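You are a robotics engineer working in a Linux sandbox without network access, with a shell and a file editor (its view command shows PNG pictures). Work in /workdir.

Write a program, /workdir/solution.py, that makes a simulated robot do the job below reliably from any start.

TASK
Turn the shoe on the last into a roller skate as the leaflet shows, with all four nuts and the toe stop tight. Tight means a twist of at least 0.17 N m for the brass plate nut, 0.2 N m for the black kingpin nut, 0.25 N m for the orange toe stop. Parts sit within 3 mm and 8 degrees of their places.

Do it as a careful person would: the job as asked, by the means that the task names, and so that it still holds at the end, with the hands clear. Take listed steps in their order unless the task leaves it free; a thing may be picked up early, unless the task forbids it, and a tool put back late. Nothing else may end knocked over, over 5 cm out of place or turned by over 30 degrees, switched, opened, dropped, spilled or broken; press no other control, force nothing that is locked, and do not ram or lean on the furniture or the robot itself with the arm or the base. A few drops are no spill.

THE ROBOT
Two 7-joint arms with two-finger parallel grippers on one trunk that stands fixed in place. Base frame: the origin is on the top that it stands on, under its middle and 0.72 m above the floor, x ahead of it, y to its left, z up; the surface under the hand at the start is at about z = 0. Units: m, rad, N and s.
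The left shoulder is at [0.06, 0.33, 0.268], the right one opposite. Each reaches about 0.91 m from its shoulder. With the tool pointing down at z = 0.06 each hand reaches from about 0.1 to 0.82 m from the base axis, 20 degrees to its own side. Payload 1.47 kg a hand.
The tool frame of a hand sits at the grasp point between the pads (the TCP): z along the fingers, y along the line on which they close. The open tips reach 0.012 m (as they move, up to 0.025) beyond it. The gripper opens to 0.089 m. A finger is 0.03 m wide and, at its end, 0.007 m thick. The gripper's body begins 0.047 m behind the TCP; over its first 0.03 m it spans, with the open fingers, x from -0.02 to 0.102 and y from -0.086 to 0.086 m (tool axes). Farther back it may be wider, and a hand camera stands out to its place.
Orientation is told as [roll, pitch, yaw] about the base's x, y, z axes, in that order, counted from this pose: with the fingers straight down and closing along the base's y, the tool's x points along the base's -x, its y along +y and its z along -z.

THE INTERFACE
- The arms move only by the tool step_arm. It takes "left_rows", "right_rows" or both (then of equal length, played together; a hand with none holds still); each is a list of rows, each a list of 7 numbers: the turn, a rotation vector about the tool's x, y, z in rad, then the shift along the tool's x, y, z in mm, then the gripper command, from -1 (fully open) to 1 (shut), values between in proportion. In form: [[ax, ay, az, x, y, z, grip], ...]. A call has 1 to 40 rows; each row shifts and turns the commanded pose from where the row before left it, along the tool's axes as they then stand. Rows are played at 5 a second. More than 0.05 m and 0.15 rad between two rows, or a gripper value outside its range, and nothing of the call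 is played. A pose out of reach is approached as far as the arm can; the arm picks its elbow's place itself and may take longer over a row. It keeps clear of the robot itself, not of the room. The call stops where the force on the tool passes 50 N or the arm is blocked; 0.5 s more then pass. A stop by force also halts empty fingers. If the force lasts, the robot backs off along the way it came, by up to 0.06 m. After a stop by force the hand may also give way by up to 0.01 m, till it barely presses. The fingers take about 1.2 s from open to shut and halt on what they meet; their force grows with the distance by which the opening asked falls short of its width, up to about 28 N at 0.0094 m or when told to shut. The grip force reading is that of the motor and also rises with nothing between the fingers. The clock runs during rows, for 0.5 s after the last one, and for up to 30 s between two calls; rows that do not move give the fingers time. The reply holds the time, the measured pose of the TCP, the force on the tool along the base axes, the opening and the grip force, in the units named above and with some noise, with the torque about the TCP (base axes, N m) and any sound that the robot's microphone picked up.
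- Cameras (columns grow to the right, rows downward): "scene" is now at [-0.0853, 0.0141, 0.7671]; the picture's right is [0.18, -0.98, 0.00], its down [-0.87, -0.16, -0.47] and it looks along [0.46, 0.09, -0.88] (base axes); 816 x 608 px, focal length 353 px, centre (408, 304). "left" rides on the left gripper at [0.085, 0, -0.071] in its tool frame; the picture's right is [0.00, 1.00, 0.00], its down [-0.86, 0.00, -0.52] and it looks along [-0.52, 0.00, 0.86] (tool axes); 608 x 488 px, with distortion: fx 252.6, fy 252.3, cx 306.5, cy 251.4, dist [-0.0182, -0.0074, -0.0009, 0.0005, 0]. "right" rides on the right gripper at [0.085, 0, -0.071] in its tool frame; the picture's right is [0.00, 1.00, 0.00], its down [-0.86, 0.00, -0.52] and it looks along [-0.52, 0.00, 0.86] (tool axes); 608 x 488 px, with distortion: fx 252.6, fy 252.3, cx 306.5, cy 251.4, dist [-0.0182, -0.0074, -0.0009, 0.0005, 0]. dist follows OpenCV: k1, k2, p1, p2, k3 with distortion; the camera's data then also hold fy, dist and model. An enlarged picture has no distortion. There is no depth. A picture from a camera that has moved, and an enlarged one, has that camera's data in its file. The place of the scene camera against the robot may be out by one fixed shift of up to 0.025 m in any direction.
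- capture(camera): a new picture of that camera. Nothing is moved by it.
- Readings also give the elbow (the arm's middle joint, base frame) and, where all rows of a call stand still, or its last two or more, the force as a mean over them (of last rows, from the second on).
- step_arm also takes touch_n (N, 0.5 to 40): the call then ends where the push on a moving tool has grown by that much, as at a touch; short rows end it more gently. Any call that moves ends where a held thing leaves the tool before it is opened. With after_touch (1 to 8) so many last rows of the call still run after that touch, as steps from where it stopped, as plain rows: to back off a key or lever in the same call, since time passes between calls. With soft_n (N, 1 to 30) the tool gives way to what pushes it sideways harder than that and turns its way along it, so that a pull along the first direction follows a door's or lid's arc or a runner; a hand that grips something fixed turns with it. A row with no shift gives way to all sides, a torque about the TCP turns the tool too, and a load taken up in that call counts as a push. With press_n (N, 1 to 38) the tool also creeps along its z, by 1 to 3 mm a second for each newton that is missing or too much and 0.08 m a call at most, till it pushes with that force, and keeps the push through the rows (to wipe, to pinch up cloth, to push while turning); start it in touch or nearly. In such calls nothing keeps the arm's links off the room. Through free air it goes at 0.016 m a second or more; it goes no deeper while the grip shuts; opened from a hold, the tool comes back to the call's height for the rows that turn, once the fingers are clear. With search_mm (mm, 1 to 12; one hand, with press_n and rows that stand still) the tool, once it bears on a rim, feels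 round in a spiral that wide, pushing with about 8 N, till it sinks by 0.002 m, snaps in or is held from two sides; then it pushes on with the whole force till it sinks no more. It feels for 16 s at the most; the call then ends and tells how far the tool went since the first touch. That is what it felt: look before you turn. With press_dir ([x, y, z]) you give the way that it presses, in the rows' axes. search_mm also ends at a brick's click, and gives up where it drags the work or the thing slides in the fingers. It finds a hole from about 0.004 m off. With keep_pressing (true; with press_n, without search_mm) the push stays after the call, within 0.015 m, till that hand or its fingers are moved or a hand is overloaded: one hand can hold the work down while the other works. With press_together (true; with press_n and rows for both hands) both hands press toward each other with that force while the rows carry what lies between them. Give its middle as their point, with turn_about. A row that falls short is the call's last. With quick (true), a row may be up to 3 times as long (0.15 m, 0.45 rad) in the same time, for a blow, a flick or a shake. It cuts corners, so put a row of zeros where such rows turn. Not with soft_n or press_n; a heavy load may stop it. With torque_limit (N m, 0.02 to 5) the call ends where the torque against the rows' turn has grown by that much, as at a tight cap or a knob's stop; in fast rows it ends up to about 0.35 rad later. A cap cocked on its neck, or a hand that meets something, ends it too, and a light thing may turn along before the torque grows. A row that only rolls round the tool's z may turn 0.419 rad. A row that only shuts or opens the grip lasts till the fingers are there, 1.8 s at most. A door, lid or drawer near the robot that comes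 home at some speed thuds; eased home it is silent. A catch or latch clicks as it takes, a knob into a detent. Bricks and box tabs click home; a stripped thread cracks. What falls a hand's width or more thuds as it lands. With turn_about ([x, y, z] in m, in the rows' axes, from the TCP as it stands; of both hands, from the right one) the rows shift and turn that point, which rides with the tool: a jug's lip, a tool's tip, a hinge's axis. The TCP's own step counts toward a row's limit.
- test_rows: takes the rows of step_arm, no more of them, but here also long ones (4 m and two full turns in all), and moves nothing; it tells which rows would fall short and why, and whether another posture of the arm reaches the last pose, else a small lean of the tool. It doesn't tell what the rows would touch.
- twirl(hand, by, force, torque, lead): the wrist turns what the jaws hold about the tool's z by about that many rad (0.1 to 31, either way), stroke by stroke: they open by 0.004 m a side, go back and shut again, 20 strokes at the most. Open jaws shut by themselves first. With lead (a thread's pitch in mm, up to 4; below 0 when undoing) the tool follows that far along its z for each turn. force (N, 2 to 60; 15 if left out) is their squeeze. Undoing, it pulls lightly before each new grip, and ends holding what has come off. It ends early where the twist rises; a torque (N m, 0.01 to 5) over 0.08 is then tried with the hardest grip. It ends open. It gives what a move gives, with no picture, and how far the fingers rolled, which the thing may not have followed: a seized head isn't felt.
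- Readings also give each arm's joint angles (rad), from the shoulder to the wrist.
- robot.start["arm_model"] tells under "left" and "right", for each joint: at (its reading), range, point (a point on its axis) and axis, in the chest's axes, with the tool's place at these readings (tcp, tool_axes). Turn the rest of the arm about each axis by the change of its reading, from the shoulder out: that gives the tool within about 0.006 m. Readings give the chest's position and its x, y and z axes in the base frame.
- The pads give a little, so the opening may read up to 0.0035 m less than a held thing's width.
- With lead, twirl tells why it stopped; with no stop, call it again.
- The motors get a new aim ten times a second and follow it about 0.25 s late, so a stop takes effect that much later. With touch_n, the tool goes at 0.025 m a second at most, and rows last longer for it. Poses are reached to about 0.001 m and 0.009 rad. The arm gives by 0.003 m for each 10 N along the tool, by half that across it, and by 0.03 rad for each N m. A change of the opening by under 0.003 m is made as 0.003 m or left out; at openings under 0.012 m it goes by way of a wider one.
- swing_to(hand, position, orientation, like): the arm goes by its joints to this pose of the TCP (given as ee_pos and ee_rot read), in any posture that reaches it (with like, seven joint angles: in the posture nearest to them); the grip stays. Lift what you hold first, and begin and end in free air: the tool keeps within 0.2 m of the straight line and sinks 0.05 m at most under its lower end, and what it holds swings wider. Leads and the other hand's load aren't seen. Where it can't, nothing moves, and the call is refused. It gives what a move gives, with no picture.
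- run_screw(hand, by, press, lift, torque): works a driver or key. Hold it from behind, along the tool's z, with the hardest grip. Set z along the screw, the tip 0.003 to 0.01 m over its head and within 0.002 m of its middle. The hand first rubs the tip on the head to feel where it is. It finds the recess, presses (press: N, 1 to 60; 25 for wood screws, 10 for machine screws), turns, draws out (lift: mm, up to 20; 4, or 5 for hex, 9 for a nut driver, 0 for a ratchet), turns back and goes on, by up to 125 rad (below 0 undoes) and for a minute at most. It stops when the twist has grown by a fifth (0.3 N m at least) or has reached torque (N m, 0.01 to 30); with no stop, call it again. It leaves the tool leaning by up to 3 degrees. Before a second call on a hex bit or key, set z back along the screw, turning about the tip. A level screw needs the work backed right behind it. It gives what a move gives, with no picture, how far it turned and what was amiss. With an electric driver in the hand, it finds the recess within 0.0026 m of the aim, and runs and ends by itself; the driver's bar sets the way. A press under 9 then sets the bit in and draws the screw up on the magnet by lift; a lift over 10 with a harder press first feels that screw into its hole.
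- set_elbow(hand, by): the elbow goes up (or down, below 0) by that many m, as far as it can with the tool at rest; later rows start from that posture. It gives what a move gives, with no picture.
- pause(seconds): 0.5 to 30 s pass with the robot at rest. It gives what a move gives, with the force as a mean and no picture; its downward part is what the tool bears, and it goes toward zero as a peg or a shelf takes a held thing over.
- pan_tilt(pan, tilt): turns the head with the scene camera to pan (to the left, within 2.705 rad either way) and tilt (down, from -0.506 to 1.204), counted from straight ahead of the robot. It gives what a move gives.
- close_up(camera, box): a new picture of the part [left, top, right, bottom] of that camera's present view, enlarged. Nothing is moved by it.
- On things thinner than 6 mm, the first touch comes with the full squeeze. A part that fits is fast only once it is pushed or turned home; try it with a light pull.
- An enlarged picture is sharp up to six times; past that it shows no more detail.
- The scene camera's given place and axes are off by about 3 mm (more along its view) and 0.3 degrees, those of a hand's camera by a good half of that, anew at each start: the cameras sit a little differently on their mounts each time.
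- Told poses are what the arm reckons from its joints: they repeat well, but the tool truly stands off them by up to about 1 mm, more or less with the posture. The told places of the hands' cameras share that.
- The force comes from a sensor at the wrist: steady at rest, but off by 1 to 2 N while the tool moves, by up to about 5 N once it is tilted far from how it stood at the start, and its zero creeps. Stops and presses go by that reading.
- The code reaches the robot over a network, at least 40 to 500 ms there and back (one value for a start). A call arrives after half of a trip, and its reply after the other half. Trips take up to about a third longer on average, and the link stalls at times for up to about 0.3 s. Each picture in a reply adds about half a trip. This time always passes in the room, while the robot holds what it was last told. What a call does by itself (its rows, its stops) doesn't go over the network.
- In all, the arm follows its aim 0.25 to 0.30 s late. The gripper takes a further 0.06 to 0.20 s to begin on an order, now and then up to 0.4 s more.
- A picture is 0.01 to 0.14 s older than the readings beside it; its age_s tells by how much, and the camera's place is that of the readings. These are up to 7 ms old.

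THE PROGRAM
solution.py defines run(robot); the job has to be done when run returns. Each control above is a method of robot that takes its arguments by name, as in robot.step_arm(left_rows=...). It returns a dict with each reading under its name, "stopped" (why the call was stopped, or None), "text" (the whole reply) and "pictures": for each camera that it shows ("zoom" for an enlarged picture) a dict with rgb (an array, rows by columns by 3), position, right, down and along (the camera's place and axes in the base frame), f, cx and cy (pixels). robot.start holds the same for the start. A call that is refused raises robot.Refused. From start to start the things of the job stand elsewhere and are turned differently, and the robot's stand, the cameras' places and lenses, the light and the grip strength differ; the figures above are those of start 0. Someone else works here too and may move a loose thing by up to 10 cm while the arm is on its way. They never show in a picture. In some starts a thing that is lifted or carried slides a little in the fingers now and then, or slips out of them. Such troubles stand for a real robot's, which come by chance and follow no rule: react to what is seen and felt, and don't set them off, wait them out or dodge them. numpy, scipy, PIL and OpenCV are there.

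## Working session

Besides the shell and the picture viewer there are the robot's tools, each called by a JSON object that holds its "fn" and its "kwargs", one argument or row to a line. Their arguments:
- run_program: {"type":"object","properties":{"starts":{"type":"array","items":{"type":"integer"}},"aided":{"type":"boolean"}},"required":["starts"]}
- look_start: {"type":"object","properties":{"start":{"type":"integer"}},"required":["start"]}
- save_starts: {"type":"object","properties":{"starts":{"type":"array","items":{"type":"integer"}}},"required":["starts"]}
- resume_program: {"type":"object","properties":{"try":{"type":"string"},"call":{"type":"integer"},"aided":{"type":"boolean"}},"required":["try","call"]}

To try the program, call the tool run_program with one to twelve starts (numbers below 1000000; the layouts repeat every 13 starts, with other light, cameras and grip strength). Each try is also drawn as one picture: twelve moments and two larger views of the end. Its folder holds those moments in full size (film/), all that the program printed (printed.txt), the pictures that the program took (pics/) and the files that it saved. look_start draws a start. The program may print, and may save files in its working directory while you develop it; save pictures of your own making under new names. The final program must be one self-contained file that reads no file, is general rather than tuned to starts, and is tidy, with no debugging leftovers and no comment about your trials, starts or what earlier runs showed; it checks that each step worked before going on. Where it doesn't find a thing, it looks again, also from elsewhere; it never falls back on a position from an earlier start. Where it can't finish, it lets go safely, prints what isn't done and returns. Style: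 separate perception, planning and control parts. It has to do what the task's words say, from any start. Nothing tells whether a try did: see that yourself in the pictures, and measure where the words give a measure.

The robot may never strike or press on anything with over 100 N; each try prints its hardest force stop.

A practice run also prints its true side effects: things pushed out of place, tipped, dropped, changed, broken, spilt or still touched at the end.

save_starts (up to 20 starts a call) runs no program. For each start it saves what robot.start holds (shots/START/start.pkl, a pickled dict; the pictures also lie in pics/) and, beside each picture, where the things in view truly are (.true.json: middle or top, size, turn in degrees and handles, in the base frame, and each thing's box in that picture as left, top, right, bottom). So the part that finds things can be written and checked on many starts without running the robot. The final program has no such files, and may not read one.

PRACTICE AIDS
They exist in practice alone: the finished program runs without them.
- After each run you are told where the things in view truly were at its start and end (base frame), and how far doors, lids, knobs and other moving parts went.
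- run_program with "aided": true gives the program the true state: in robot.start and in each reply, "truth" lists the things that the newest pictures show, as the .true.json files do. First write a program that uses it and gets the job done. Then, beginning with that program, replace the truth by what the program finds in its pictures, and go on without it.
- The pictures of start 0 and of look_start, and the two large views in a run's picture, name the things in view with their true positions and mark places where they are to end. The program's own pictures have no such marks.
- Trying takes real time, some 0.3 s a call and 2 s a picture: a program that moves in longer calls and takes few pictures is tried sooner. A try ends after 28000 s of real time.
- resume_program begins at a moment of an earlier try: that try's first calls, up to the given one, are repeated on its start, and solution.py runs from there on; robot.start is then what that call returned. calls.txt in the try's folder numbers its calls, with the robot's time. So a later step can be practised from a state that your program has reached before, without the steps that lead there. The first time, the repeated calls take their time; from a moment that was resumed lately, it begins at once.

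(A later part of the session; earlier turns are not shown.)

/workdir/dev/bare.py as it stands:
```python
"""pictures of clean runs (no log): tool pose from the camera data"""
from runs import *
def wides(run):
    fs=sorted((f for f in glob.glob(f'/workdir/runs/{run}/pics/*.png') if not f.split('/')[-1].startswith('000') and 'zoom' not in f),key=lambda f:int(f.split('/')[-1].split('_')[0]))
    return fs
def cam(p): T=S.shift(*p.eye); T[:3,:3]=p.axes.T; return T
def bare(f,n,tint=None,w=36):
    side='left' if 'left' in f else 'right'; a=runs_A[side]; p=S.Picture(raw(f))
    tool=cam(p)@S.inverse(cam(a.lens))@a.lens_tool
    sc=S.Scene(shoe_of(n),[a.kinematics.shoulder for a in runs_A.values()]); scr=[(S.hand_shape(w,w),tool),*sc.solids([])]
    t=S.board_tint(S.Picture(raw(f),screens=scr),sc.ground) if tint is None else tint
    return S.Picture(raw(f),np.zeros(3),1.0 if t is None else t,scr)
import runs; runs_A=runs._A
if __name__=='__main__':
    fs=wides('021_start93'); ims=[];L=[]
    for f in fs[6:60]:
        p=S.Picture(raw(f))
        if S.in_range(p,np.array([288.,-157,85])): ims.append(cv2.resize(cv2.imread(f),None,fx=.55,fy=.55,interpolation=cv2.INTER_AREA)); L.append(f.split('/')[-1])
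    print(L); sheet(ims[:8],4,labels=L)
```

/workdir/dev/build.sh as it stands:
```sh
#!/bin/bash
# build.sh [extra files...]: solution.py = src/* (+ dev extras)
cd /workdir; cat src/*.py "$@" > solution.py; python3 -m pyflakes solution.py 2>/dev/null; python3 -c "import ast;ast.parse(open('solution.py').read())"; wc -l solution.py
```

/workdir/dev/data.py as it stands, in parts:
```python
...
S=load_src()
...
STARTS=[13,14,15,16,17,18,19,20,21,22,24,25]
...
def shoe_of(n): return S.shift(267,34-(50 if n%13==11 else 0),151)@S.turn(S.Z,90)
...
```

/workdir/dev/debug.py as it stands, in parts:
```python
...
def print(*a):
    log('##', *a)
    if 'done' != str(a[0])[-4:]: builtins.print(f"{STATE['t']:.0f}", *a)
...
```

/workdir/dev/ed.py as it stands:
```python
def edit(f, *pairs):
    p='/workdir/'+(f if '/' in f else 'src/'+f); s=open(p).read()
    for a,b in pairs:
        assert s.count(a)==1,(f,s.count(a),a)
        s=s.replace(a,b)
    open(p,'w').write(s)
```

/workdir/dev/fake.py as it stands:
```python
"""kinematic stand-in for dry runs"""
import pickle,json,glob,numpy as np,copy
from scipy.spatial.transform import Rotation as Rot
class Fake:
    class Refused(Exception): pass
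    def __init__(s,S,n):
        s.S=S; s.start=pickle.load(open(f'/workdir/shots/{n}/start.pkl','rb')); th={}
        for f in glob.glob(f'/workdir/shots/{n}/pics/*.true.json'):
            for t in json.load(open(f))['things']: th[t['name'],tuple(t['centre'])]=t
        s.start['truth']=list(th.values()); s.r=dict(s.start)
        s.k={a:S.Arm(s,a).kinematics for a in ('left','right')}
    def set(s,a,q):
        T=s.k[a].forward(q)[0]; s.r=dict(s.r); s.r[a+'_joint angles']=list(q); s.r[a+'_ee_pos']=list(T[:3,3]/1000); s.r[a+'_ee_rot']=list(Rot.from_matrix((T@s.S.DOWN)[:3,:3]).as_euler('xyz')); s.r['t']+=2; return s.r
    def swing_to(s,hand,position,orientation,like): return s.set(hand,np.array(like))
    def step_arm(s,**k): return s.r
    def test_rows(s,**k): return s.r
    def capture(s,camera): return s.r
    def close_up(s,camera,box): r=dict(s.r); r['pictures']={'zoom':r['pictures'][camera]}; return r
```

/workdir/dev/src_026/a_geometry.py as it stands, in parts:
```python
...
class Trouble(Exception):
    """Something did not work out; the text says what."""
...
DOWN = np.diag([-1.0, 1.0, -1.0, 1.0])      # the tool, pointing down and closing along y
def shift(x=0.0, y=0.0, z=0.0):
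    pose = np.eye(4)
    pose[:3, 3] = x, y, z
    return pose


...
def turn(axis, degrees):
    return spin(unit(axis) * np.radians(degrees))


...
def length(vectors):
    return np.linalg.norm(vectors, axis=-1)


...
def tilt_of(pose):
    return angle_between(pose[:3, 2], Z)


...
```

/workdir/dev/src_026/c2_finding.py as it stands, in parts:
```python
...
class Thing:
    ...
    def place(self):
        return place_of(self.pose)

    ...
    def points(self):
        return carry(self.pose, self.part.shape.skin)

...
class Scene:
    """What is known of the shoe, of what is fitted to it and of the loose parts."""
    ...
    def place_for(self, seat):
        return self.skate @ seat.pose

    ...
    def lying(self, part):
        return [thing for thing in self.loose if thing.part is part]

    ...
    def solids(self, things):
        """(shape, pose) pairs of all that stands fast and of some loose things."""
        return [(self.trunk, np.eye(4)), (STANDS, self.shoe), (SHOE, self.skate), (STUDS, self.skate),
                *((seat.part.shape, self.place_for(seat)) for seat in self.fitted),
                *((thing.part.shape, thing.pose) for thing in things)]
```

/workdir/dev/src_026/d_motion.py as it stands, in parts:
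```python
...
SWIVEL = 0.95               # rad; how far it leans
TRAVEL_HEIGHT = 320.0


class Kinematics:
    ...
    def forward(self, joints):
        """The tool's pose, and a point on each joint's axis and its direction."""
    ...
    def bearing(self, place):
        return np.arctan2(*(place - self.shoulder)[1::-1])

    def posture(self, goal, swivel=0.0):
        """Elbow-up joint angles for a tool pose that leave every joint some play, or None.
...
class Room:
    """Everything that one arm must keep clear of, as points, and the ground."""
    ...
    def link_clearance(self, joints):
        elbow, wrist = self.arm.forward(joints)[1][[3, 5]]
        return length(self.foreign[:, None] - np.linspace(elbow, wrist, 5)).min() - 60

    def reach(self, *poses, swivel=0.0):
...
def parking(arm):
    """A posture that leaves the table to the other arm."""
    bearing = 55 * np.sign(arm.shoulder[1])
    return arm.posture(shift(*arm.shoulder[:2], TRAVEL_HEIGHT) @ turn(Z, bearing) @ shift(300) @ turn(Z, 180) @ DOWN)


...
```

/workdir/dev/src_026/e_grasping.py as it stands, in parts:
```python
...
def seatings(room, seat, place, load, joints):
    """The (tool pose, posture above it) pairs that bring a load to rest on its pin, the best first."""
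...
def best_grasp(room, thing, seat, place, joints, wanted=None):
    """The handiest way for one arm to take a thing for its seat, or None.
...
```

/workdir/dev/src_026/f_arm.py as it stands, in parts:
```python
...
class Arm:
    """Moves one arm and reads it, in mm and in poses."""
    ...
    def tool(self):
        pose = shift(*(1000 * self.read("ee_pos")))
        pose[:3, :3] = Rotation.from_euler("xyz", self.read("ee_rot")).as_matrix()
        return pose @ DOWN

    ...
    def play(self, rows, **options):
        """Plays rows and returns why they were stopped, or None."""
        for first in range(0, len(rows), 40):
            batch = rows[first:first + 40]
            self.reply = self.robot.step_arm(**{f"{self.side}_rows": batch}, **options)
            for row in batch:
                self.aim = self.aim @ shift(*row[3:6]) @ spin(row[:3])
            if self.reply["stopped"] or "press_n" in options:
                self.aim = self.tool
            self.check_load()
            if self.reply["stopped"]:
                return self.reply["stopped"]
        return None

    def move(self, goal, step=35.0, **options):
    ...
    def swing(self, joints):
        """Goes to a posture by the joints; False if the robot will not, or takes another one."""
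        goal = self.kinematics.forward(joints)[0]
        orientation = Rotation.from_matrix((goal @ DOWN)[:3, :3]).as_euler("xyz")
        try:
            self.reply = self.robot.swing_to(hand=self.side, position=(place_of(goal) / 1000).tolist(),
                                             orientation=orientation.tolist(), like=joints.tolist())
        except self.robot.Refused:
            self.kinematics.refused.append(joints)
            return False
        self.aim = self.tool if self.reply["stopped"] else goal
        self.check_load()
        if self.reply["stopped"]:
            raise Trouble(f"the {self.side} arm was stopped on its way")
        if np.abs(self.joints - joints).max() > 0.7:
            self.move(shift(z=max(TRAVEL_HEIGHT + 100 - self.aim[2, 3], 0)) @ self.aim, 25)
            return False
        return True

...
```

```bash
cd /workdir; dev/build.sh; cd dev; cat > t_elb.py <<'E'
from bare import *
from fake import Fake
np.set_printoptions(precision=2,suppress=True,linewidth=190)
r=Fake(S,10); arms=[S.Arm(r,s) for s in ('left','right')]; k=arms[0].kinematics
def show(name,q,k=k):
    T,p,ax=k.forward(np.array(q)); e,a=p[3],ax[3]
    print(name,'elbow',e.round(),'axis',a,'low',round(e[2]-95*abs(a[2])-48*np.sqrt(1-a[2]**2)),'back',round(e[0]-95*abs(a[0])-48*np.sqrt(1-a[0]**2)),'p4',p[4].round(),'p5',p[5].round(), 'p2',p[2].round())
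show('blocked',[0.13,-1.37,-0.75,3.01,-0.74,1.53,-0.18]); show('blocked',[0.17,-1.36,-0.76,3.,-0.73,1.5,0.67]); show('safe',[-0.57,-1.02,0,3.08,-0.04,1.14,-0.55]); show('park',arms[0].parking)
for x,y in ((201,432),(176,311),(176,221),(172,195),(190,380),(200,460)):
    for sw in (0,0.95,-0.95,0.6,-0.6):
        for yaw in (0,180,90):
            q=k.posture(S.shift(x,y,124)@S.turn(S.Z,yaw)@S.turn(S.Y,0)@S.DOWN,sw)
            if q is None:
                b=np.degrees(k.bearing(np.array([x,y,0.])))
                q=k.posture(S.shift(x,y,38)@S.turn(S.Z,b)@S.turn(S.Y,12)@S.turn(S.Z,yaw)@S.DOWN@S.shift(z=-85),sw)
            if q is not None: show(f'{x},{y} sw{sw} {q}',q); break
        else: print(x,y,sw,None)
E
OMP_NUM_THREADS=1 python3 t_elb.py | cut -c1-170
```

```text
2243 solution.py
blocked elbow [-212.  402.  364.] axis [-0.04  0.74 -0.67] low 265 back -264 p4 [136. 440. 386.] p5 [136. 440. 386.] p2 [-225.  367.  327.]
blocked elbow [-208.  413.  367.] axis [-0.02  0.74 -0.67] low 267 back -258 p4 [141. 440. 387.] p5 [141. 440. 387.] p2 [-222.  379.  330.]
safe elbow [-127.  210.  466.] axis [-0.54  0.84  0.  ] low 418 back -219 p4 [158. 393. 374.] p5 [158. 393. 374.] p2 [-150.  195.  422.]
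park elbow [-12. 227. 538.] axis [-0.82  0.57 -0.  ] low 490 back -118 p4 [188. 514. 567.] p5 [188. 514. 567.] p2 [-37. 192. 508.]
201,432 sw0 [-0.63 -0.71  0.    2.93  0.    1.13 -0.  ] elbow [-62. 242. 525.] axis [-0.59  0.81 -0.  ] low 477 back -156 p4 [197. 429. 378.] p5 [197. 429. 378.] p2 [-94.
201,432 sw0.95 [-1.56 -1.11  0.95  2.87  0.73  1.44 -0.68] elbow [101.  81. 425.] axis [-0.58  0.36  0.73] low 323 back 7 p4 [238. 400. 375.] p5 [238. 400. 375.] p2 [ 58.
201,432 sw-0.95 [ 0.31 -1.11 -0.95  2.87 -0.73  1.44  0.68] elbow [-164.  447.  425.] axis [-0.17  0.66 -0.73] low 323 back -227 p4 [182. 477. 375.] p5 [182. 477. 375.] p
201,432 sw0.6 [-1.19 -0.82  0.6   2.91  0.42  1.21 -0.37] elbow [ 18. 147. 499.] axis [-0.62  0.66  0.41] low 416 back -78 p4 [217. 410. 377.] p5 [217. 410. 377.] p2 [-20
201,432 sw-0.6 [-0.06 -0.82 -0.6   2.91 -0.42  1.21  0.37] elbow [-127.  348.  499.] axis [-0.44  0.8  -0.41] low 416 back -212 p4 [185. 454. 377.] p5 [185. 454. 377.] p2
176,311 sw0 [ 0.16 -1.06  0.    3.08  0.    1.33 -0.  ] elbow [-167.  367.  457.] axis [0.16 0.99 0.  ] low 409 back -230 p4 [171. 312. 378.] p5 [171. 312. 378.] p2 [-192
176,311 sw0.95 [-0.79 -1.58  0.95  3.    0.8   1.81 -0.86] elbow [-116.   92.  295.] axis [-0.42  0.4   0.81] low 190 back -200 p4 [187. 251. 373.] p5 [187. 251. 373.] p2
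176,311 sw-0.95 [ 1.11 -1.58 -0.95  3.   -0.8   1.81  0.86] elbow [-32. 612. 295.] axis [ 0.53  0.25 -0.81] low 190 back -122 p4 [205. 365. 373.] p5 [205. 365. 373.] p2 [
176,311 sw0.6 [-0.37 -1.2   0.6   3.05  0.49  1.46 -0.46] elbow [-169.  208.  414.] axis [-0.11  0.84  0.53] low 323 back -228 p4 [173. 277. 377.] p5 [173. 277. 377.] p2 
176,311 sw-0.6 [ 0.7  -1.2  -0.6   3.05 -0.49  1.46  0.46] elbow [-119.  518.  414.] axis [ 0.37  0.76 -0.53] low 323 back -199 p4 [184. 344. 377.] p5 [184. 344. 377.] p2
176,221 sw0 [ 0.75 -0.79  0.    2.97  0.    1.17 -0.  ] elbow [-65. 447. 512.] axis [0.68 0.73 0.  ] low 464 back -165 p4 [172. 225. 378.] p5 [172. 225. 378.] p2 [-92. 47
176,221 sw0.95 [-0.18 -1.23  0.95  2.91  0.76  1.52 -0.73] elbow [-193.  240.  396.] axis [0.16 0.62 0.77] low 292 back -256 p4 [151. 175. 374.] p5 [151. 175. 374.] p2 [-
176,221 sw-0.95 [ 1.69 -1.23 -0.95  2.91 -0.76  1.52  0.72] elbow [134. 588. 396.] axis [ 0.61  0.2  -0.77] low 293 back 38 p4 [220. 249. 374.] p5 [220. 249. 374.] p2 [ 9
176,221 sw0.6 [ 0.2  -0.91  0.6   2.95  0.44  1.27 -0.4 ] elbow [-148.  341.  481.] axis [0.5  0.74 0.45] low 396 back -237 p4 [156. 199. 377.] p5 [156. 199. 377.] p2 [-1
176,221 sw-0.6 [ 1.31 -0.91 -0.6   2.95 -0.44  1.27  0.4 ] elbow [ 35. 536. 481.] axis [ 0.71  0.55 -0.45] low 396 back -66 p4 [197. 242. 377.] p5 [197. 242. 377.] p2 [ -
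172,195 sw0 [ 0.88 -0.7   0.    2.93  0.    1.12 -0.  ] elbow [-35. 444. 526.] axis [ 0.77  0.64 -0.  ] low 478 back -139 p4 [169. 199. 378.] p5 [169. 199. 378.] p2 [-61.
172,195 sw0.95 [-0.06 -1.1   0.95  2.87  0.73  1.43 -0.68] elbow [-185.  272.  428.] axis [0.33 0.6  0.73] low 326 back -261 p4 [142. 156. 375.] p5 [142. 156. 375.] p2 [-
172,195 sw-0.95 [ 1.81 -1.1  -0.95  2.87 -0.73  1.43  0.68] elbow [161. 560. 428.] axis [ 0.65  0.22 -0.73] low 326 back 63 p4 [216. 217. 375.] p5 [216. 217. 375.] p2 [12
172,195 sw0.6 [ 0.31 -0.82  0.6   2.91  0.42  1.21 -0.37] elbow [-124.  358.  500.] axis [0.62 0.67 0.41] low 418 back -221 p4 [151. 178. 377.] p5 [151. 178. 377.] p2 [-1
172,195 sw-0.6 [ 1.44 -0.82 -0.6   2.91 -0.42  1.21  0.37] elbow [ 66. 516. 500.] axis [ 0.77  0.49 -0.41] low 418 back -38 p4 [193. 213. 377.] p5 [193. 213. 377.] p2 [ 3
190,380 sw0 [-0.37 -0.91  0.    3.03  0.    1.24 -0.  ] elbow [-126.  258.  489.] axis [-0.36  0.93  0.  ] low 441 back -205 p4 [185. 378. 378.] p5 [185. 378. 378.] p2 [-
190,380 sw0.95 [-1.31 -1.39  0.95  2.95  0.78  1.65 -0.79] elbow [ 27.  46. 351.] axis [-0.52  0.29  0.8 ] low 246 back -63 p4 [225. 336. 374.] p5 [225. 336. 374.] p2 [-1
190,380 sw-0.95 [ 0.57 -1.39 -0.95  2.95 -0.78  1.65  0.78] elbow [-155.  519.  352.] axis [ 0.19  0.57 -0.8 ] low 247 back -220 p4 [186. 436. 374.] p5 [186. 436. 374.] p
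190,380 sw0.6 [-0.91 -1.04  0.6   3.    0.47  1.35 -0.43] elbow [-58. 129. 453.] axis [-0.48  0.73  0.49] low 365 back -146 p4 [203. 351. 377.] p5 [203. 351. 377.] p2 [-9
190,380 sw-0.6 [ 0.18 -1.04 -0.6   3.   -0.47  1.35  0.43] elbow [-163.  400.  453.] axis [-0.13  0.86 -0.49] low 365 back -223 p4 [180. 410. 377.] p5 [180. 410. 377.] p2
200,460 sw0 [-0.75 -1.03  0.    3.09  0.    1.08  2.39] elbow [-104.  178.  465.] axis [-0.68  0.73  0.  ] low 417 back -203 p4 [144. 408. 371.] p5 [144. 408. 371.] p2 [-
200,460 sw0.95 [-1.68 -1.54  0.95  3.    0.95  1.63  1.57] elbow [135.  45. 307.] axis [-0.58 -0.04  0.81] low 202 back 41 p4 [200. 384. 371.] p5 [200. 384. 371.] p2 [ 93
200,460 sw-0.95 [ 0.19 -1.54 -0.95  3.   -0.95  1.62  0.07] elbow [-219.  426.  308.] axis [ 0.08  0.58 -0.81] low 203 back -275 p4 [124. 465. 371.] p5 [124. 465. 371.] p
200,460 sw0.6 [-1.26 -1.16  0.6   3.06  0.58  1.23  1.93] elbow [ 11.  82. 426.] axis [-0.71  0.47  0.52] low 336 back -91 p4 [173. 389. 371.] p5 [173. 389. 371.] p2 [-23
200,460 sw-0.6 [-0.24 -1.16 -0.6   3.06 -0.58  1.22  2.85] elbow [-191.  299.  426.] axis [-0.42  0.75 -0.52] low 336 back -274 p4 [127. 438. 371.] p5 [127. 438. 371.] p2
```

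```bash
cd /workdir/dev; cat ed.py; head -30 data.py; cat > e1.py <<'E'
from ed import edit
edit('d_motion.py',
('''TRAVEL_HEIGHT = 320.0
''','''TRAVEL_HEIGHT = 320.0
BEHIND = (-30.0, 290.0)     # the x and z that bound the room behind the arms, where the leaflet stands
'''),
('''        elbow, wrist = self.arm.forward(joints)[1][[3, 5]]
        return length(self.foreign[:, None] - np.linspace(elbow, wrist, 5)).min() - 60
''','''        _, points, axes = self.arm.forward(joints)
        elbow = points[3] + np.outer((-55, 55), axes[3])
        balls = np.r_[elbow, np.linspace(points[3], points[5], 5)[1:]]
        return min(length(self.foreign[:, None] - balls).min(), (elbow[:, ::2] - BEHIND).max(1).min()) - 60
'''))
edit('f_arm.py',
('''        if self.reply["stopped"]:
            raise Trouble(f"the {self.side} arm was stopped on its way")
''','''        if self.reply["stopped"]:
            self.kinematics.refused += [joints, joints]
            raise Trouble(f"the {self.side} arm was stopped on its way")
'''))
E
python3 e1.py; ./build.sh; sed -n '/^import/,/^STARTS/p' data.py | head -5
```

```text
def edit(f, *pairs):
    p='/workdir/'+(f if '/' in f else 'src/'+f); s=open(p).read()
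    for a,b in pairs:
        assert s.count(a)==1,(f,s.count(a),a)
        s=s.replace(a,b)
    open(p,'w').write(s)
"""offline access to the data set"""
import glob,json,cv2,numpy as np,types,sys,time,pickle,os
def load_src():
    S=types.ModuleType('S'); sys.modules['S']=S
    for f in sorted(glob.glob(os.environ.get('SRC','/workdir/src')+'/*.py')): exec(compile(open(f).read(),f,'exec'),S.__dict__)
    return S
S=load_src()
def raw(f):
    d=json.load(open(f[:-4]+'.json')); d['rgb']=cv2.imread(f)[...,::-1].copy(); return d
STARTS=[13,14,15,16,17,18,19,20,21,22,24,25]
def entries(n):
    m=json.load(open(f'/workdir/runs/013_start{n}/meta.json'))
    fs=sorted(f for f in glob.glob(f'/workdir/runs/013_start{n}/pics/*.png') if not f.split('/')[-1].startswith('000'))
    assert len(fs)==len(m)
    for e,f in zip(m,fs): e['file']=f; e['tool']=np.array(e['tool']); e['start']=n
    return m
CAL=pickle.load(open('/workdir/dev/cal.pkl','rb')) if os.path.exists('/workdir/dev/cal.pkl') else {}
TINT={}
def tint(n,side):
    if (n,side) not in TINT: TINT[n,side]=1.0; TINT[n,side]=S.board_tint(pic([e for e in entries(n) if e['side']==side and e['tag']=='shoe'][0]),S.Ground(shoe_of(n)))
    return TINT[n,side]
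def pic(e,cal=True,screens=True):
    if e['cam']=='scene': return S.Picture(raw(e['file']))
    err=CAL.get((e['start'],e['side']),{'e':np.zeros(3)})['e'] if cal else np.zeros(3)
    w=round(e['w'])
    return S.Picture(raw(e['file']),e['tool'][:3,:3]@err,tint(e['start'],e['side']),[(S.hand_shape(w,w),e['tool'])]+([] if e['tag']=='studs' else [(S.SHOE,shoe_of(e['start']))]) if screens else [])
def draw(p,things,crop=None,size=400,col=(0,0,255)):
    im=np.clip(p.rgb[...,::-1],0,255).astype(np.uint8).copy()
    uv=[p.project(S.carry(T,p.edges_of(sh,T)[0])) for sh,T in things]
    al=np.concatenate(uv) if uv else np.zeros((0,2))
2247 solution.py
import glob,json,cv2,numpy as np,types,sys,time,pickle,os
def load_src():
    S=types.ModuleType('S'); sys.modules['S']=S
    for f in sorted(glob.glob(os.environ.get('SRC','/workdir/src')+'/*.py')): exec(compile(open(f).read(),f,'exec'),S.__dict__)
    return S
```

```bash
cd /workdir/dev; cat > e1.py <<'E'
from ed import edit
edit('f_arm.py',('''            self.kinematics.refused += [joints, joints]
''','''            self.kinematics.refused.append(joints)
'''))
E
python3 e1.py; cat > t_cr.py <<'E'
from data import *
from fake import Fake
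np.set_printoptions(precision=0,suppress=True,linewidth=190)
P=pickle.load(open('/workdir/dev/poses.pkl','rb'))
def low(k,q):
    _,p,ax=k.forward(q); e=p[3]+np.outer((-55,55),ax[3]); return (e[:,::2]-(-30,290)).max(1).min()-60
for n in [int(a) for a in sys.argv[1:]] or STARTS:
    r=Fake(S,n%13); arms=[S.Arm(r,s) for s in ('left','right')]
    sc=S.Scene(shoe_of(n),[a.kinematics.shoulder for a in arms]); sc.loose=[S.Thing(getattr(S,k),T,q) for k,T,q in P[n]]
    for seat in S.LEAFLET:
        if not sc.lying(seat.part): sc.fitted.append(seat); continue
        th=sc.lying(seat.part)[0]; out=[]; t0=time.time()
        if min(S.length((a.kinematics.shoulder-th.place)[:2]) for a in arms)<215:
          for a in sorted(arms,key=lambda a:abs(a.kinematics.shoulder[1]-th.place[1])):
            room=S.Room(a.kinematics,sc.ground,sc.solids([x for x in sc.loose if x is not th])+[(arms[a is arms[0]].parked,np.eye(4))])
            q=S.parking(a.kinematics)
            g=S.best_grasp(room,th,seat,sc.place_for(seat),q)
            if g is None: out.append(a.side+' none'); continue
            s=next(S.seatings(room,seat,sc.place_for(seat),g.load,q),None)
            out.append(f"{a.side[0]} c{g.cost:.1f} t{S.tilt_of(g.tool@S.DOWN):.0f} sw{g.ready[2]:.1f} lf{low(a.kinematics,g.ready):.0f} {'dir' if s else 'put'}")
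            if g.cost<7: break
          print('L',n%13,seat.name[:6],th.place[:2],' | '.join(out),f'{time.time()-t0:.0f}s',flush=True)
        sc.loose.remove(th); sc.fitted.append(seat)
E
export OMP_NUM_THREADS=1; (timeout 560 python3 t_cr.py 13 14 15 16 17 18 > /tmp/n1.txt 2>&1 &) ; timeout 560 python3 t_cr.py 19 20 21 22 24 25 > /tmp/n2.txt 2>&1; while pgrep -f t_cr.py >/dev/null; do sleep 2; done; cat /tmp/n1.txt /tmp/n2.txt
```

```text
L 0 brass  [176. 221.] l c4.5 t11 sw-0.9 lf208 dir 16s
L 0 brass  [222. 367.] l c3.9 t15 sw0.0 lf177 dir 19s
L 0 toe st [ 240. -265.] r c0.9 t4 sw0.0 lf139 dir 2s
L 1 truck  [ 272. -362.] r c0.6 t4 sw0.0 lf137 dir 0s
L 1 truck  [ 206. -200.] r c7.7 t1 sw0.0 lf148 put | l c7.8 t1 sw0.0 lf198 put 1s
L 1 white  [182. 292.] l c4.9 t20 sw0.0 lf174 dir 13s
L 1 black  [181. 238.] l c5.0 t8 sw-0.9 lf108 dir 19s
L 2 red cu [202. 293.] l c3.5 t15 sw0.0 lf167 dir 14s
L 2 red cu [239. 396.] l c2.0 t8 sw0.0 lf169 dir 8s
L 3 red cu [231. 384.] l c2.0 t8 sw0.0 lf157 dir 7s
L 3 truck  [ 218. -312.] r c2.3 t24 sw0.0 lf203 dir 0s
L 3 black  [176. 311.] l c8.4 t20 sw-0.9 lf42 dir | r c14.3 t37 sw0.0 lf97 put 24s
L 3 green  [ 211. -216.] r c2.5 t8 sw0.0 lf160 dir 17s
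L 4 brass  [229. 307.] l c4.0 t15 sw0.0 lf183 dir 22s
L 4 brass  [184. 322.] l c6.5 t20 sw0.0 lf175 dir 19s
L 4 truck  [ 202. -178.] r c2.4 t24 sw0.0 lf176 dir 0s
L 4 white  [214. 251.] l c4.0 t4 sw-0.9 lf25 dir 16s
L 5 black  [265. 320.] l c0.8 t4 sw0.0 lf154 dir 3s
L 5 toe st [ 215. -321.] r c2.2 t15 sw0.0 lf161 dir 8s
L 6 truck  [ 257. -400.] r c3.0 t34 sw0.0 lf216 dir 1s
L 6 black  [196. 361.] l c4.7 t20 sw0.0 lf176 dir 21s
L 6 black  [200. 459.] l c1.4 t8 sw0.0 lf158 dir 5s
L 7 brass  [173. 194.] l c6.2 t4 sw-0.9 lf100 dir 12s
L 7 red cu [241. 433.] l c0.7 t4 sw0.0 lf163 dir 1s
L 7 truck  [ 230. -341.] r c7.6 t8 sw0.0 lf143 put | l c9.5 t22 sw0.0 lf154 put 1s
L 7 white  [198. 276.] l c3.6 t15 sw0.0 lf167 dir 13s
L 8 brass  [175. 154.] l c7.4 t20 sw0.0 lf171 dir | right none 36s
L 8 red cu [247. 397.] l c2.0 t8 sw0.0 lf174 dir 5s
L 8 white  [261. 304.] l c0.8 t4 sw0.0 lf154 dir 2s
L 8 white  [221. 467.] l c0.7 t4 sw0.0 lf167 dir 2s
L 8 black  [177. 261.] l c4.9 t20 sw0.0 lf174 dir 18s
L 8 toe st [ 241. -437.] r c31.5 t60 sw0.0 lf190 put | left none 26s
L 9 truck  [ 204. -211.] r c2.5 t24 sw0.0 lf212 dir 0s
L 9 white  [182. 230.] l c5.0 t8 sw-0.9 lf113 dir 21s
L 9 black  [216. 301.] l c3.5 t15 sw0.0 lf167 dir 15s
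L 9 black  [211. 420.] l c2.5 t8 sw0.0 lf159 dir 12s
L 9 green  [ 241. -322.] r c2.4 t8 sw0.0 lf160 dir 7s
L 11 brass  [196. 205.] l c2.7 t8 sw0.0 lf167 dir 9s
L 11 brass  [206. 247.] l c4.0 t4 sw-0.9 lf36 dir 20s
L 11 red cu [196. 308.] l c4.8 t20 sw0.0 lf171 dir 22s
L 11 truck  [ 217. -193.] r c8.3 t11 sw0.0 lf136 put | l c8.5 t11 sw0.0 lf131 put 1s
L 12 brass  [220. 442.] l c1.7 t4 sw0.0 lf154 dir 8s
L 12 red cu [252. 248.] l c2.1 t8 sw0.0 lf154 dir 3s
L 12 truck  [ 220. -213.] r c2.5 t24 sw0.0 lf213 dir 0s
L 12 white  [197. 323.] l c4.8 t20 sw0.0 lf173 dir 23s
L 12 black  [198. 236.] l c5.1 t4 sw-0.9 lf60 dir 17s
```

```bash
cd /workdir/dev; OMP_NUM_THREADS=1 python3 t_101.py 2>&1 | cut -c1-170; cat ../src/g_looking.py
```

```text
view [192.71 472.68 115.64] [-0.82 -0.97  0.    3.1   0.    1.02 -2.22]
c3.0 tilt8 lean8 op33.8 ru85 [219.43 436.94 124.05] [-0.13 -0.04 -0.99] [-0.55 -0.81  0.    2.98 -0.04  1.11 -0.26] 16.398375749588013
upright [-0.55 -0.81  0.    2.98 -0.04  1.11 -0.26] wrist-shoulder 246.2713878003809
route [array([-0.55, -0.81,  0.  ,  2.98, -0.04,  1.11, -0.26])]
view [237.84 417.99 115.84] [-0.46 -0.95  0.    3.09  0.    1.01  2.33]
c3.0 tilt8 lean8 op33.8 ru85 [210.54 448.53 124.05] [-0.07 -0.12 -0.99] [-0.72 -0.82  0.    2.99  0.05  1.11  0.3 ] 16.245227575302124
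upright [-0.72 -0.82  0.    2.99  0.05  1.11  0.3 ] wrist-shoulder 245.4499792367397
route [array([-0.72, -0.82,  0.  ,  2.99,  0.05,  1.11,  0.3 ])]
[-3.05 -2.02 -3.05 -0.05 -3.05 -1.66 -3.05] [3.05 2.06 3.05 3.16 3.05 3.11 3.05]


# =================================================================================================
# Control: looking
# =================================================================================================

TABLE_MIDDLE = np.array([300.0, 0.0, 0.0])
SEATED = 2.5                # a part that is less high above its seat counts as on it


def find_shoe(robot):
    """The shoe's rough pose, from the first pictures or else by turning the head."""
    def pictures():
        yield from (robot.start["pictures"][camera] for camera in ("left", "right", "scene"))
        for pan, tilt in itertools.product((0.0, 0.5, -0.5), (1.15, 0.85)):
            robot.pan_tilt(pan=pan, tilt=tilt)
            yield robot.capture(camera="scene")["pictures"]["scene"]

    for data in pictures():
        fit = find_sole(Picture(data), TABLE_MIDDLE, 220)
        if fit.quality > 0.6:
            return fit.pose
    raise Trouble("the shoe is not to be seen")


def views_around(bench, tool, yaws):
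    """Takes the tool to a pose in the skate's frame, turned by each of some yaws; yields at each."""
    arm, room = bench.arm, bench.room()
    postures = [room.reach(bench.scene.skate @ tool @ turn(Z, yaw) @ DOWN) for yaw in yaws]
    postures = sorted((posture for posture in postures if posture is not None), key=lambda posture: posture[6])
    if postures and abs(postures[-1][6] - arm.joints[6]) < abs(postures[0][6] - arm.joints[6]):
        postures.reverse()
    yield from (posture for posture in postures if arm.go(room, posture))


def measure_shoe(bench, arm):
    """Finds the studs from four sides, which also tells how the camera sits on the hand."""
    scene = bench.scene
    bench.use(arm)
    for first_yaw in (0, 30, 60):
        if not bench.view(place_of(scene.shoe), 240 + first_yaw):
            continue
        arm.tint = 1.0
        picture = arm.picture(scene.solids([]))
        tint = board_tint(picture, scene.ground)
        arm.tint = 1.0 if tint is None else tint
        picture.screens = picture.screens[:1]
        sole = find_sole(picture, place_of(scene.shoe), 45)
        if sole.quality > 0.5 and bench.other(arm).shoe is None:
            scene.shoe = sole.pose
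        sightings = []
        for _ in views_around(bench, shift(z=75), range(first_yaw, 360, 90)):
            studs = find_studs(arm.picture([], carry(scene.shoe, 9 * Z), 40), scene.shoe)
            if studs.quality > 0.45:
                sightings.append((arm.tool, studs.pose))
        if len(sightings) >= 3:
            shoe, camera_error, disagreement = calibrate(sightings)
            if disagreement < 1.3:
                scene.shoe = arm.shoe = shoe
                arm.camera_error = camera_error
                return
    raise Trouble(f"the {arm.side} camera does not make out the studs")


def measure_plate(bench):
    """Finds the plate on the sole: its holes have play, and the shoe can creep over the board."""
    scene = bench.scene
    for yaws, reach in (((90, 270), 0), ((60, 240), 20), ((120, 300), 60)):
        others = [(seat.part.shape, scene.place_for(seat)) for seat in scene.fitted[1:]]
        pictures = [bench.arm.picture(others) for _ in views_around(bench, shift(22, 0, 110 + reach), yaws)]
        start = scene.skate
        if reach and pictures:
            poses = [start @ turn(Z, yaw) for yaw in np.arange(-reach / 2, reach / 2 + 1, 2)]
            start = search_shape(PLATE.shape, poses, pictures[-1], reach, 1.2)[0].pose
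        fit = fit_shape(PLATE.shape, start, pictures, (2.5, 2.5, 0.5, 0.3, 0.3, 2), 2.5)
        if fit.quality > 0.4:
            plate = inverse(scene.shoe) @ fit.pose
            scene.plate = shift(*plate[:2, 3]) @ turn(Z, heading_of(plate))
            return
    raise Trouble("the plate is not to be seen on the sole")


def inspect(bench, parts, rough, earlier=(), before=None):
    """Takes an enlarged picture of a place; returns which of some parts lies there, and the picture."""
    picture = bench.close_up(place_of(rough), max(parts, key=lambda part: part.size))
    return identify(parts, rough, [*earlier, picture], bench.scene.ground, before), picture


def recheck(bench, thing, earlier=()):
    """Takes an enlarged picture of a loose thing, corrects or forgets it, and returns the picture."""
    scene = bench.scene
    parts = [part for part in RINGS if scene.wanted(part)] if thing.part in RINGS else [thing.part]
    found, picture = inspect(bench, parts, thing.rough, earlier, thing.pose if thing.part in LARGE else None)
    if found is not None and found.part is thing.part:
        thing.correct(found)
    else:
        scene.loose.remove(thing)
        if found is not None:
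            scene.add(found)
    return picture


def look_round(bench, least=0.11, thorough=False):
    """Takes a picture and brings what is known of the loose parts in it up to date.

    A thorough look takes in the sole as well, and trusts no earlier sighting.
    """
    scene = bench.scene
    picture = bench.arm.picture(scene.solids([]))
    on_sole, on_ground = sole_view(picture, scene.ground), ground_view(picture, scene.ground)

    def plain(place, radius, itself=None):
        points = place + radius * np.array([X, Y, -X, -Y])
        large = [(thing.part.shape, thing.pose) for thing in scene.loose if thing.part in LARGE and thing is not itself]
        return in_range(picture, place) and (picture.shows(points) & ~screened(points, picture.eye, large)).all()

    def matches(thing, rough):
        return length(picture.onto_level(thing.place, rough[2, 3]) - place_of(rough)) < 8 + thing.part.size / 4

    for kinds in (*([part] for part in LARGE), RINGS):
        parts = [part for part in kinds if scene.wanted(part)]
        if not parts:
            continue
        views = (on_sole, on_ground) if thorough or PLATE in parts else (on_ground,)
        hints = [rough for view in views
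                 for rough in (find_spots(view, least) if kinds is RINGS else find_patches(parts[0], view))]
        covered = parts[0] in (TRUCK, TOE_STOP) and scene.wanted(PLATE)            # the plate may have fallen on it
        for thing in [] if covered else list(scene.loose):
            if thing in scene.loose and thing.part in parts and plain(thing.place, 0.6 * thing.part.size, thing):
                if thorough or not any(matches(thing, rough) for rough in hints):
                    recheck(bench, thing)
        for rough in hints:
            place = place_of(rough)
            known = any(matches(thing, rough) for thing in scene.loose if thing.part in parts)
            if not known and plain(place, 4) and all(length(place - other) > 9 for other in bench.dismissed):
                found, _ = inspect(bench, parts, rough)
                if found is not None:
                    scene.add(found)
                if found not in scene.loose:
                    bench.dismissed.append(place)
    if scene.wanted(PLATE) and all(thing.quality < SURELY for thing in scene.lying(PLATE)):
        leaning = find_leaning_plate(picture, on_ground)
        if leaning is not None:
            scene.add(leaning)
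    return picture


def search(bench, parts):
    """Looks over the board, then over the sole and the table too, till all of some parts are found."""
    scene = bench.scene
    for margin, height, least in ((0, 330, 0.11), (100, 260, 0.07), (60, 200, 0.04)):
        bench.dismissed = []
        xs, ys = (spaced(low - margin, high + margin, 30) for low, high in (BOARD_X, BOARD_Y))
        on_sole = [(x, y, 9) for x in spaced(-120, 150, 20) for y in (-32, 32) if margin or parts == [PLATE]]
        unseen = carry(scene.shoe, [(x, y, FLOOR + 9) for x in xs for y in ys] + on_sole)
        unseen = unseen[~SHOE.holds(carry(inverse(scene.shoe), unseen)) & ~scene.trunk.holds(unseen)]
        for _ in range(18):
            if not any(scene.missing(part) for part in parts):
                return
            if len(unseen):
                crowd = (length(unseen[:, None] - unseen) < 0.4 * height).sum(1)
                handy = [1 if bench.arm_for(place) is bench.arm else 0.2 for place in unseen]
                target = unseen[np.argmax(crowd * handy / (300 + length(unseen - place_of(bench.arm.tool))))]
                bench.use(bench.arm_for(target))
                if bench.view(target, height):
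                    picture = look_round(bench, least, thorough=margin > 0)
                    seen = in_range(picture, unseen) & picture.shows(unseen)
                    unseen = unseen[~(seen & (np.abs(unseen[:, 2] - target[2]) < 50))]
                unseen = unseen[length(unseen - target) > 45]


def examine(bench, thing, earlier=()):
    """Makes sure of a loose thing by an enlarged picture, and returns the picture."""
    picture = recheck(bench, thing, earlier) if thing in bench.scene.loose else None
    if thing not in bench.scene.loose:
        raise Trouble(f"the {thing.part.name} is no longer where it was seen")
    return picture


def look_at_load(bench):
    arm = bench.arm
    picture = arm.picture([], carry(arm.tool, arm.load.place), arm.load.part.size + 14)
    arm.load = find_in_hand(arm.load, arm.tool, picture)


def look_at_pin(bench, seat):
    """The best sighting of the part on its pin, and how far above its seat that is."""
    place = bench.scene.place_for(seat)
    tip = shift(z=seat.entry - 5) @ place
    seen, height = Thing(seat.part, place, 0.0), 0.0
    at_hand = [None] if length((place_of(bench.arm.tool) - place_of(place))[:2]) < 30 else []
    for _ in itertools.chain(at_hand, views_around(bench, shift(seat.pose[0, 3], 0, 125), (0, 180))):
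        found = find_on_pin(seat, place, bench.close_up(place_of(place) + seat.entry / 3 * Z, seat.part))
        if max(found.quality, seen.quality) < FAINTLY and seat.part in ROUND:
            cocked = find_on_tip(seat.part, tip, bench.close_up(place_of(tip), seat.part))
            found = cocked if cocked.quality > PLAINLY else found
        if found.quality > seen.quality:
            seen, height = found, found.place[2] - place[2, 3]
        if height < SEATED and seen.quality > PLAINLY:
            break
    return seen, height
```

```bash
cd /workdir; sed -n 1,40p src/a_geometry.py; grep -n "#" solution.py | grep -v "^[0-9]*:# ===" | cut -c1-150 | awk -F'#' '{print $2}' | tr '\n' ';' | cut -c1-5000
```

```text
"""Builds a roller skate on the shoe that sits on the last, step by step as the leaflet shows.

Lengths are in mm and angles in degrees, except for joint angles (rad) and at the robot's
interface.  A pose is a 4 x 4 matrix.  The file has five parts: geometry, the kit, perception,
planning and control.
"""
import itertools
from collections import Counter
from dataclasses import dataclass, field
from functools import cached_property, lru_cache

import cv2
import numpy as np
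from scipy.linalg import eigvalsh
from scipy.spatial.transform import Rotation


class Trouble(Exception):
    """Something did not work out; the text says what."""


# =================================================================================================
# Geometry
# =================================================================================================

X, Y, Z = np.eye(3)
DOWN = np.diag([-1.0, 1.0, -1.0, 1.0])      # the tool, pointing down and closing along y


def shift(x=0.0, y=0.0, z=0.0):
    pose = np.eye(4)
    pose[:3, 3] = x, y, z
    return pose


def spin(vector):
    """The turn by a rotation vector in rad."""
    pose = np.eye(4)
    pose[:3, :3] = cv2.Rodrigues(np.array(vector, float))[0]
    return pose
 Geometry; the tool, pointing down and closing along y; The kit: the shapes of the parts, of the shoe on its board and of the hand; where the jaws take it; the ranges of its hue, saturation and value; how far the fingertips reach past the place where it is taken; N m that count as tight; The shoe's frame lies on the sole, midway between its studs, with x towards the toe.  It is the; frame of the seated plate, too.; in the robot's frame; the holes, as marks; A truck's frame lies in the middle of its axle (y), with x towards the eye for the kingpin.; On the ground it rolls until the eye droops onto it, but may stay at any other angle.; of the threads; in the plate's frame; how far above the seat the part meets the tip of its pin; how far above the seat a nut comes to rest on its thread; the height of the fingertips that screw it down; the board's top in the shoe's frame; the middle between their tops; battens; blocks; of the last; in the tool's frame; Perception: pictures, and fitting shapes to their edges; the share of the expected edges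 that were seen; Perception: finding the shoe and the loose parts; the quality of a sighting; the plate looks much the same; how well it was seen; the tool poses that did not get it; the plate may lie across them; its ends look much alike, and a patch may be only a piece of it; knurled rims blur; it would roll off the sole; in the shoe's frame; the things that could not be taken, once for each try; Planning: the arm's postures, the free room, and ways through it; in the tool's frame; with the wrist nearer to the shoulder, the elbow may have to lean; rad; how far it leans; the x and z that bound the room behind the arms, where the leaflet stands; postures that the robot would not go to, once for each try; a few of the points will often show a clash; Planning: how to take a part, how to bring it to its seat and where to put it down; the tool's tilt; the gap between a carried part and the sole; how much wider the jaws go to leave a part; a part that is tilted more on its pin will not slide down; where the jaws shut; the part in the tool's frame, once they are shut; how far the hand goes straight in; the posture from which it does; it swivels on a level pin; the shoe would be in the way of the next grasp; Control: the arms; the commanded pose; the commanded opening; what it holds, in the tool's frame; where the shoe stands by this arm's reckoning; in the tool's frame; places that looked like a part and were none; Control: looking; a part that is less high above its seat counts as on it; the plate may have fallen on it; Control: taking, placing and screwing; rad either way; troubles in one step; nothing better turned up; it is not to be swung over the parts; Control: the job; in falling it may have upset the other one;
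```

```bash
cd /workdir; dev/build.sh; cp -r src dev/src_028; cp solution.py dev/solution_028.py; diff dev/solution_026.py solution.py; awk 'length>120' solution.py | wc -l; grep -n "open(\|pickle\|truth\|DEV" solution.py
```

```text
2247 solution.py
1058a1059
> BEHIND = (-30.0, 290.0)     # the x and z that bound the room behind the arms, where the leaflet stands
1191,1192c1192,1195
<         elbow, wrist = self.arm.forward(joints)[1][[3, 5]]
<         return length(self.foreign[:, None] - np.linspace(elbow, wrist, 5)).min() - 60
---
>         _, points, axes = self.arm.forward(joints)
>         elbow = points[3] + np.outer((-55, 55), axes[3])
>         balls = np.r_[elbow, np.linspace(points[3], points[5], 5)[1:]]
>         return min(length(self.foreign[:, None] - balls).min(), (elbow[:, ::2] - BEHIND).max(1).min()) - 60
1631a1635
>             self.kinematics.refused.append(joints)
0
```

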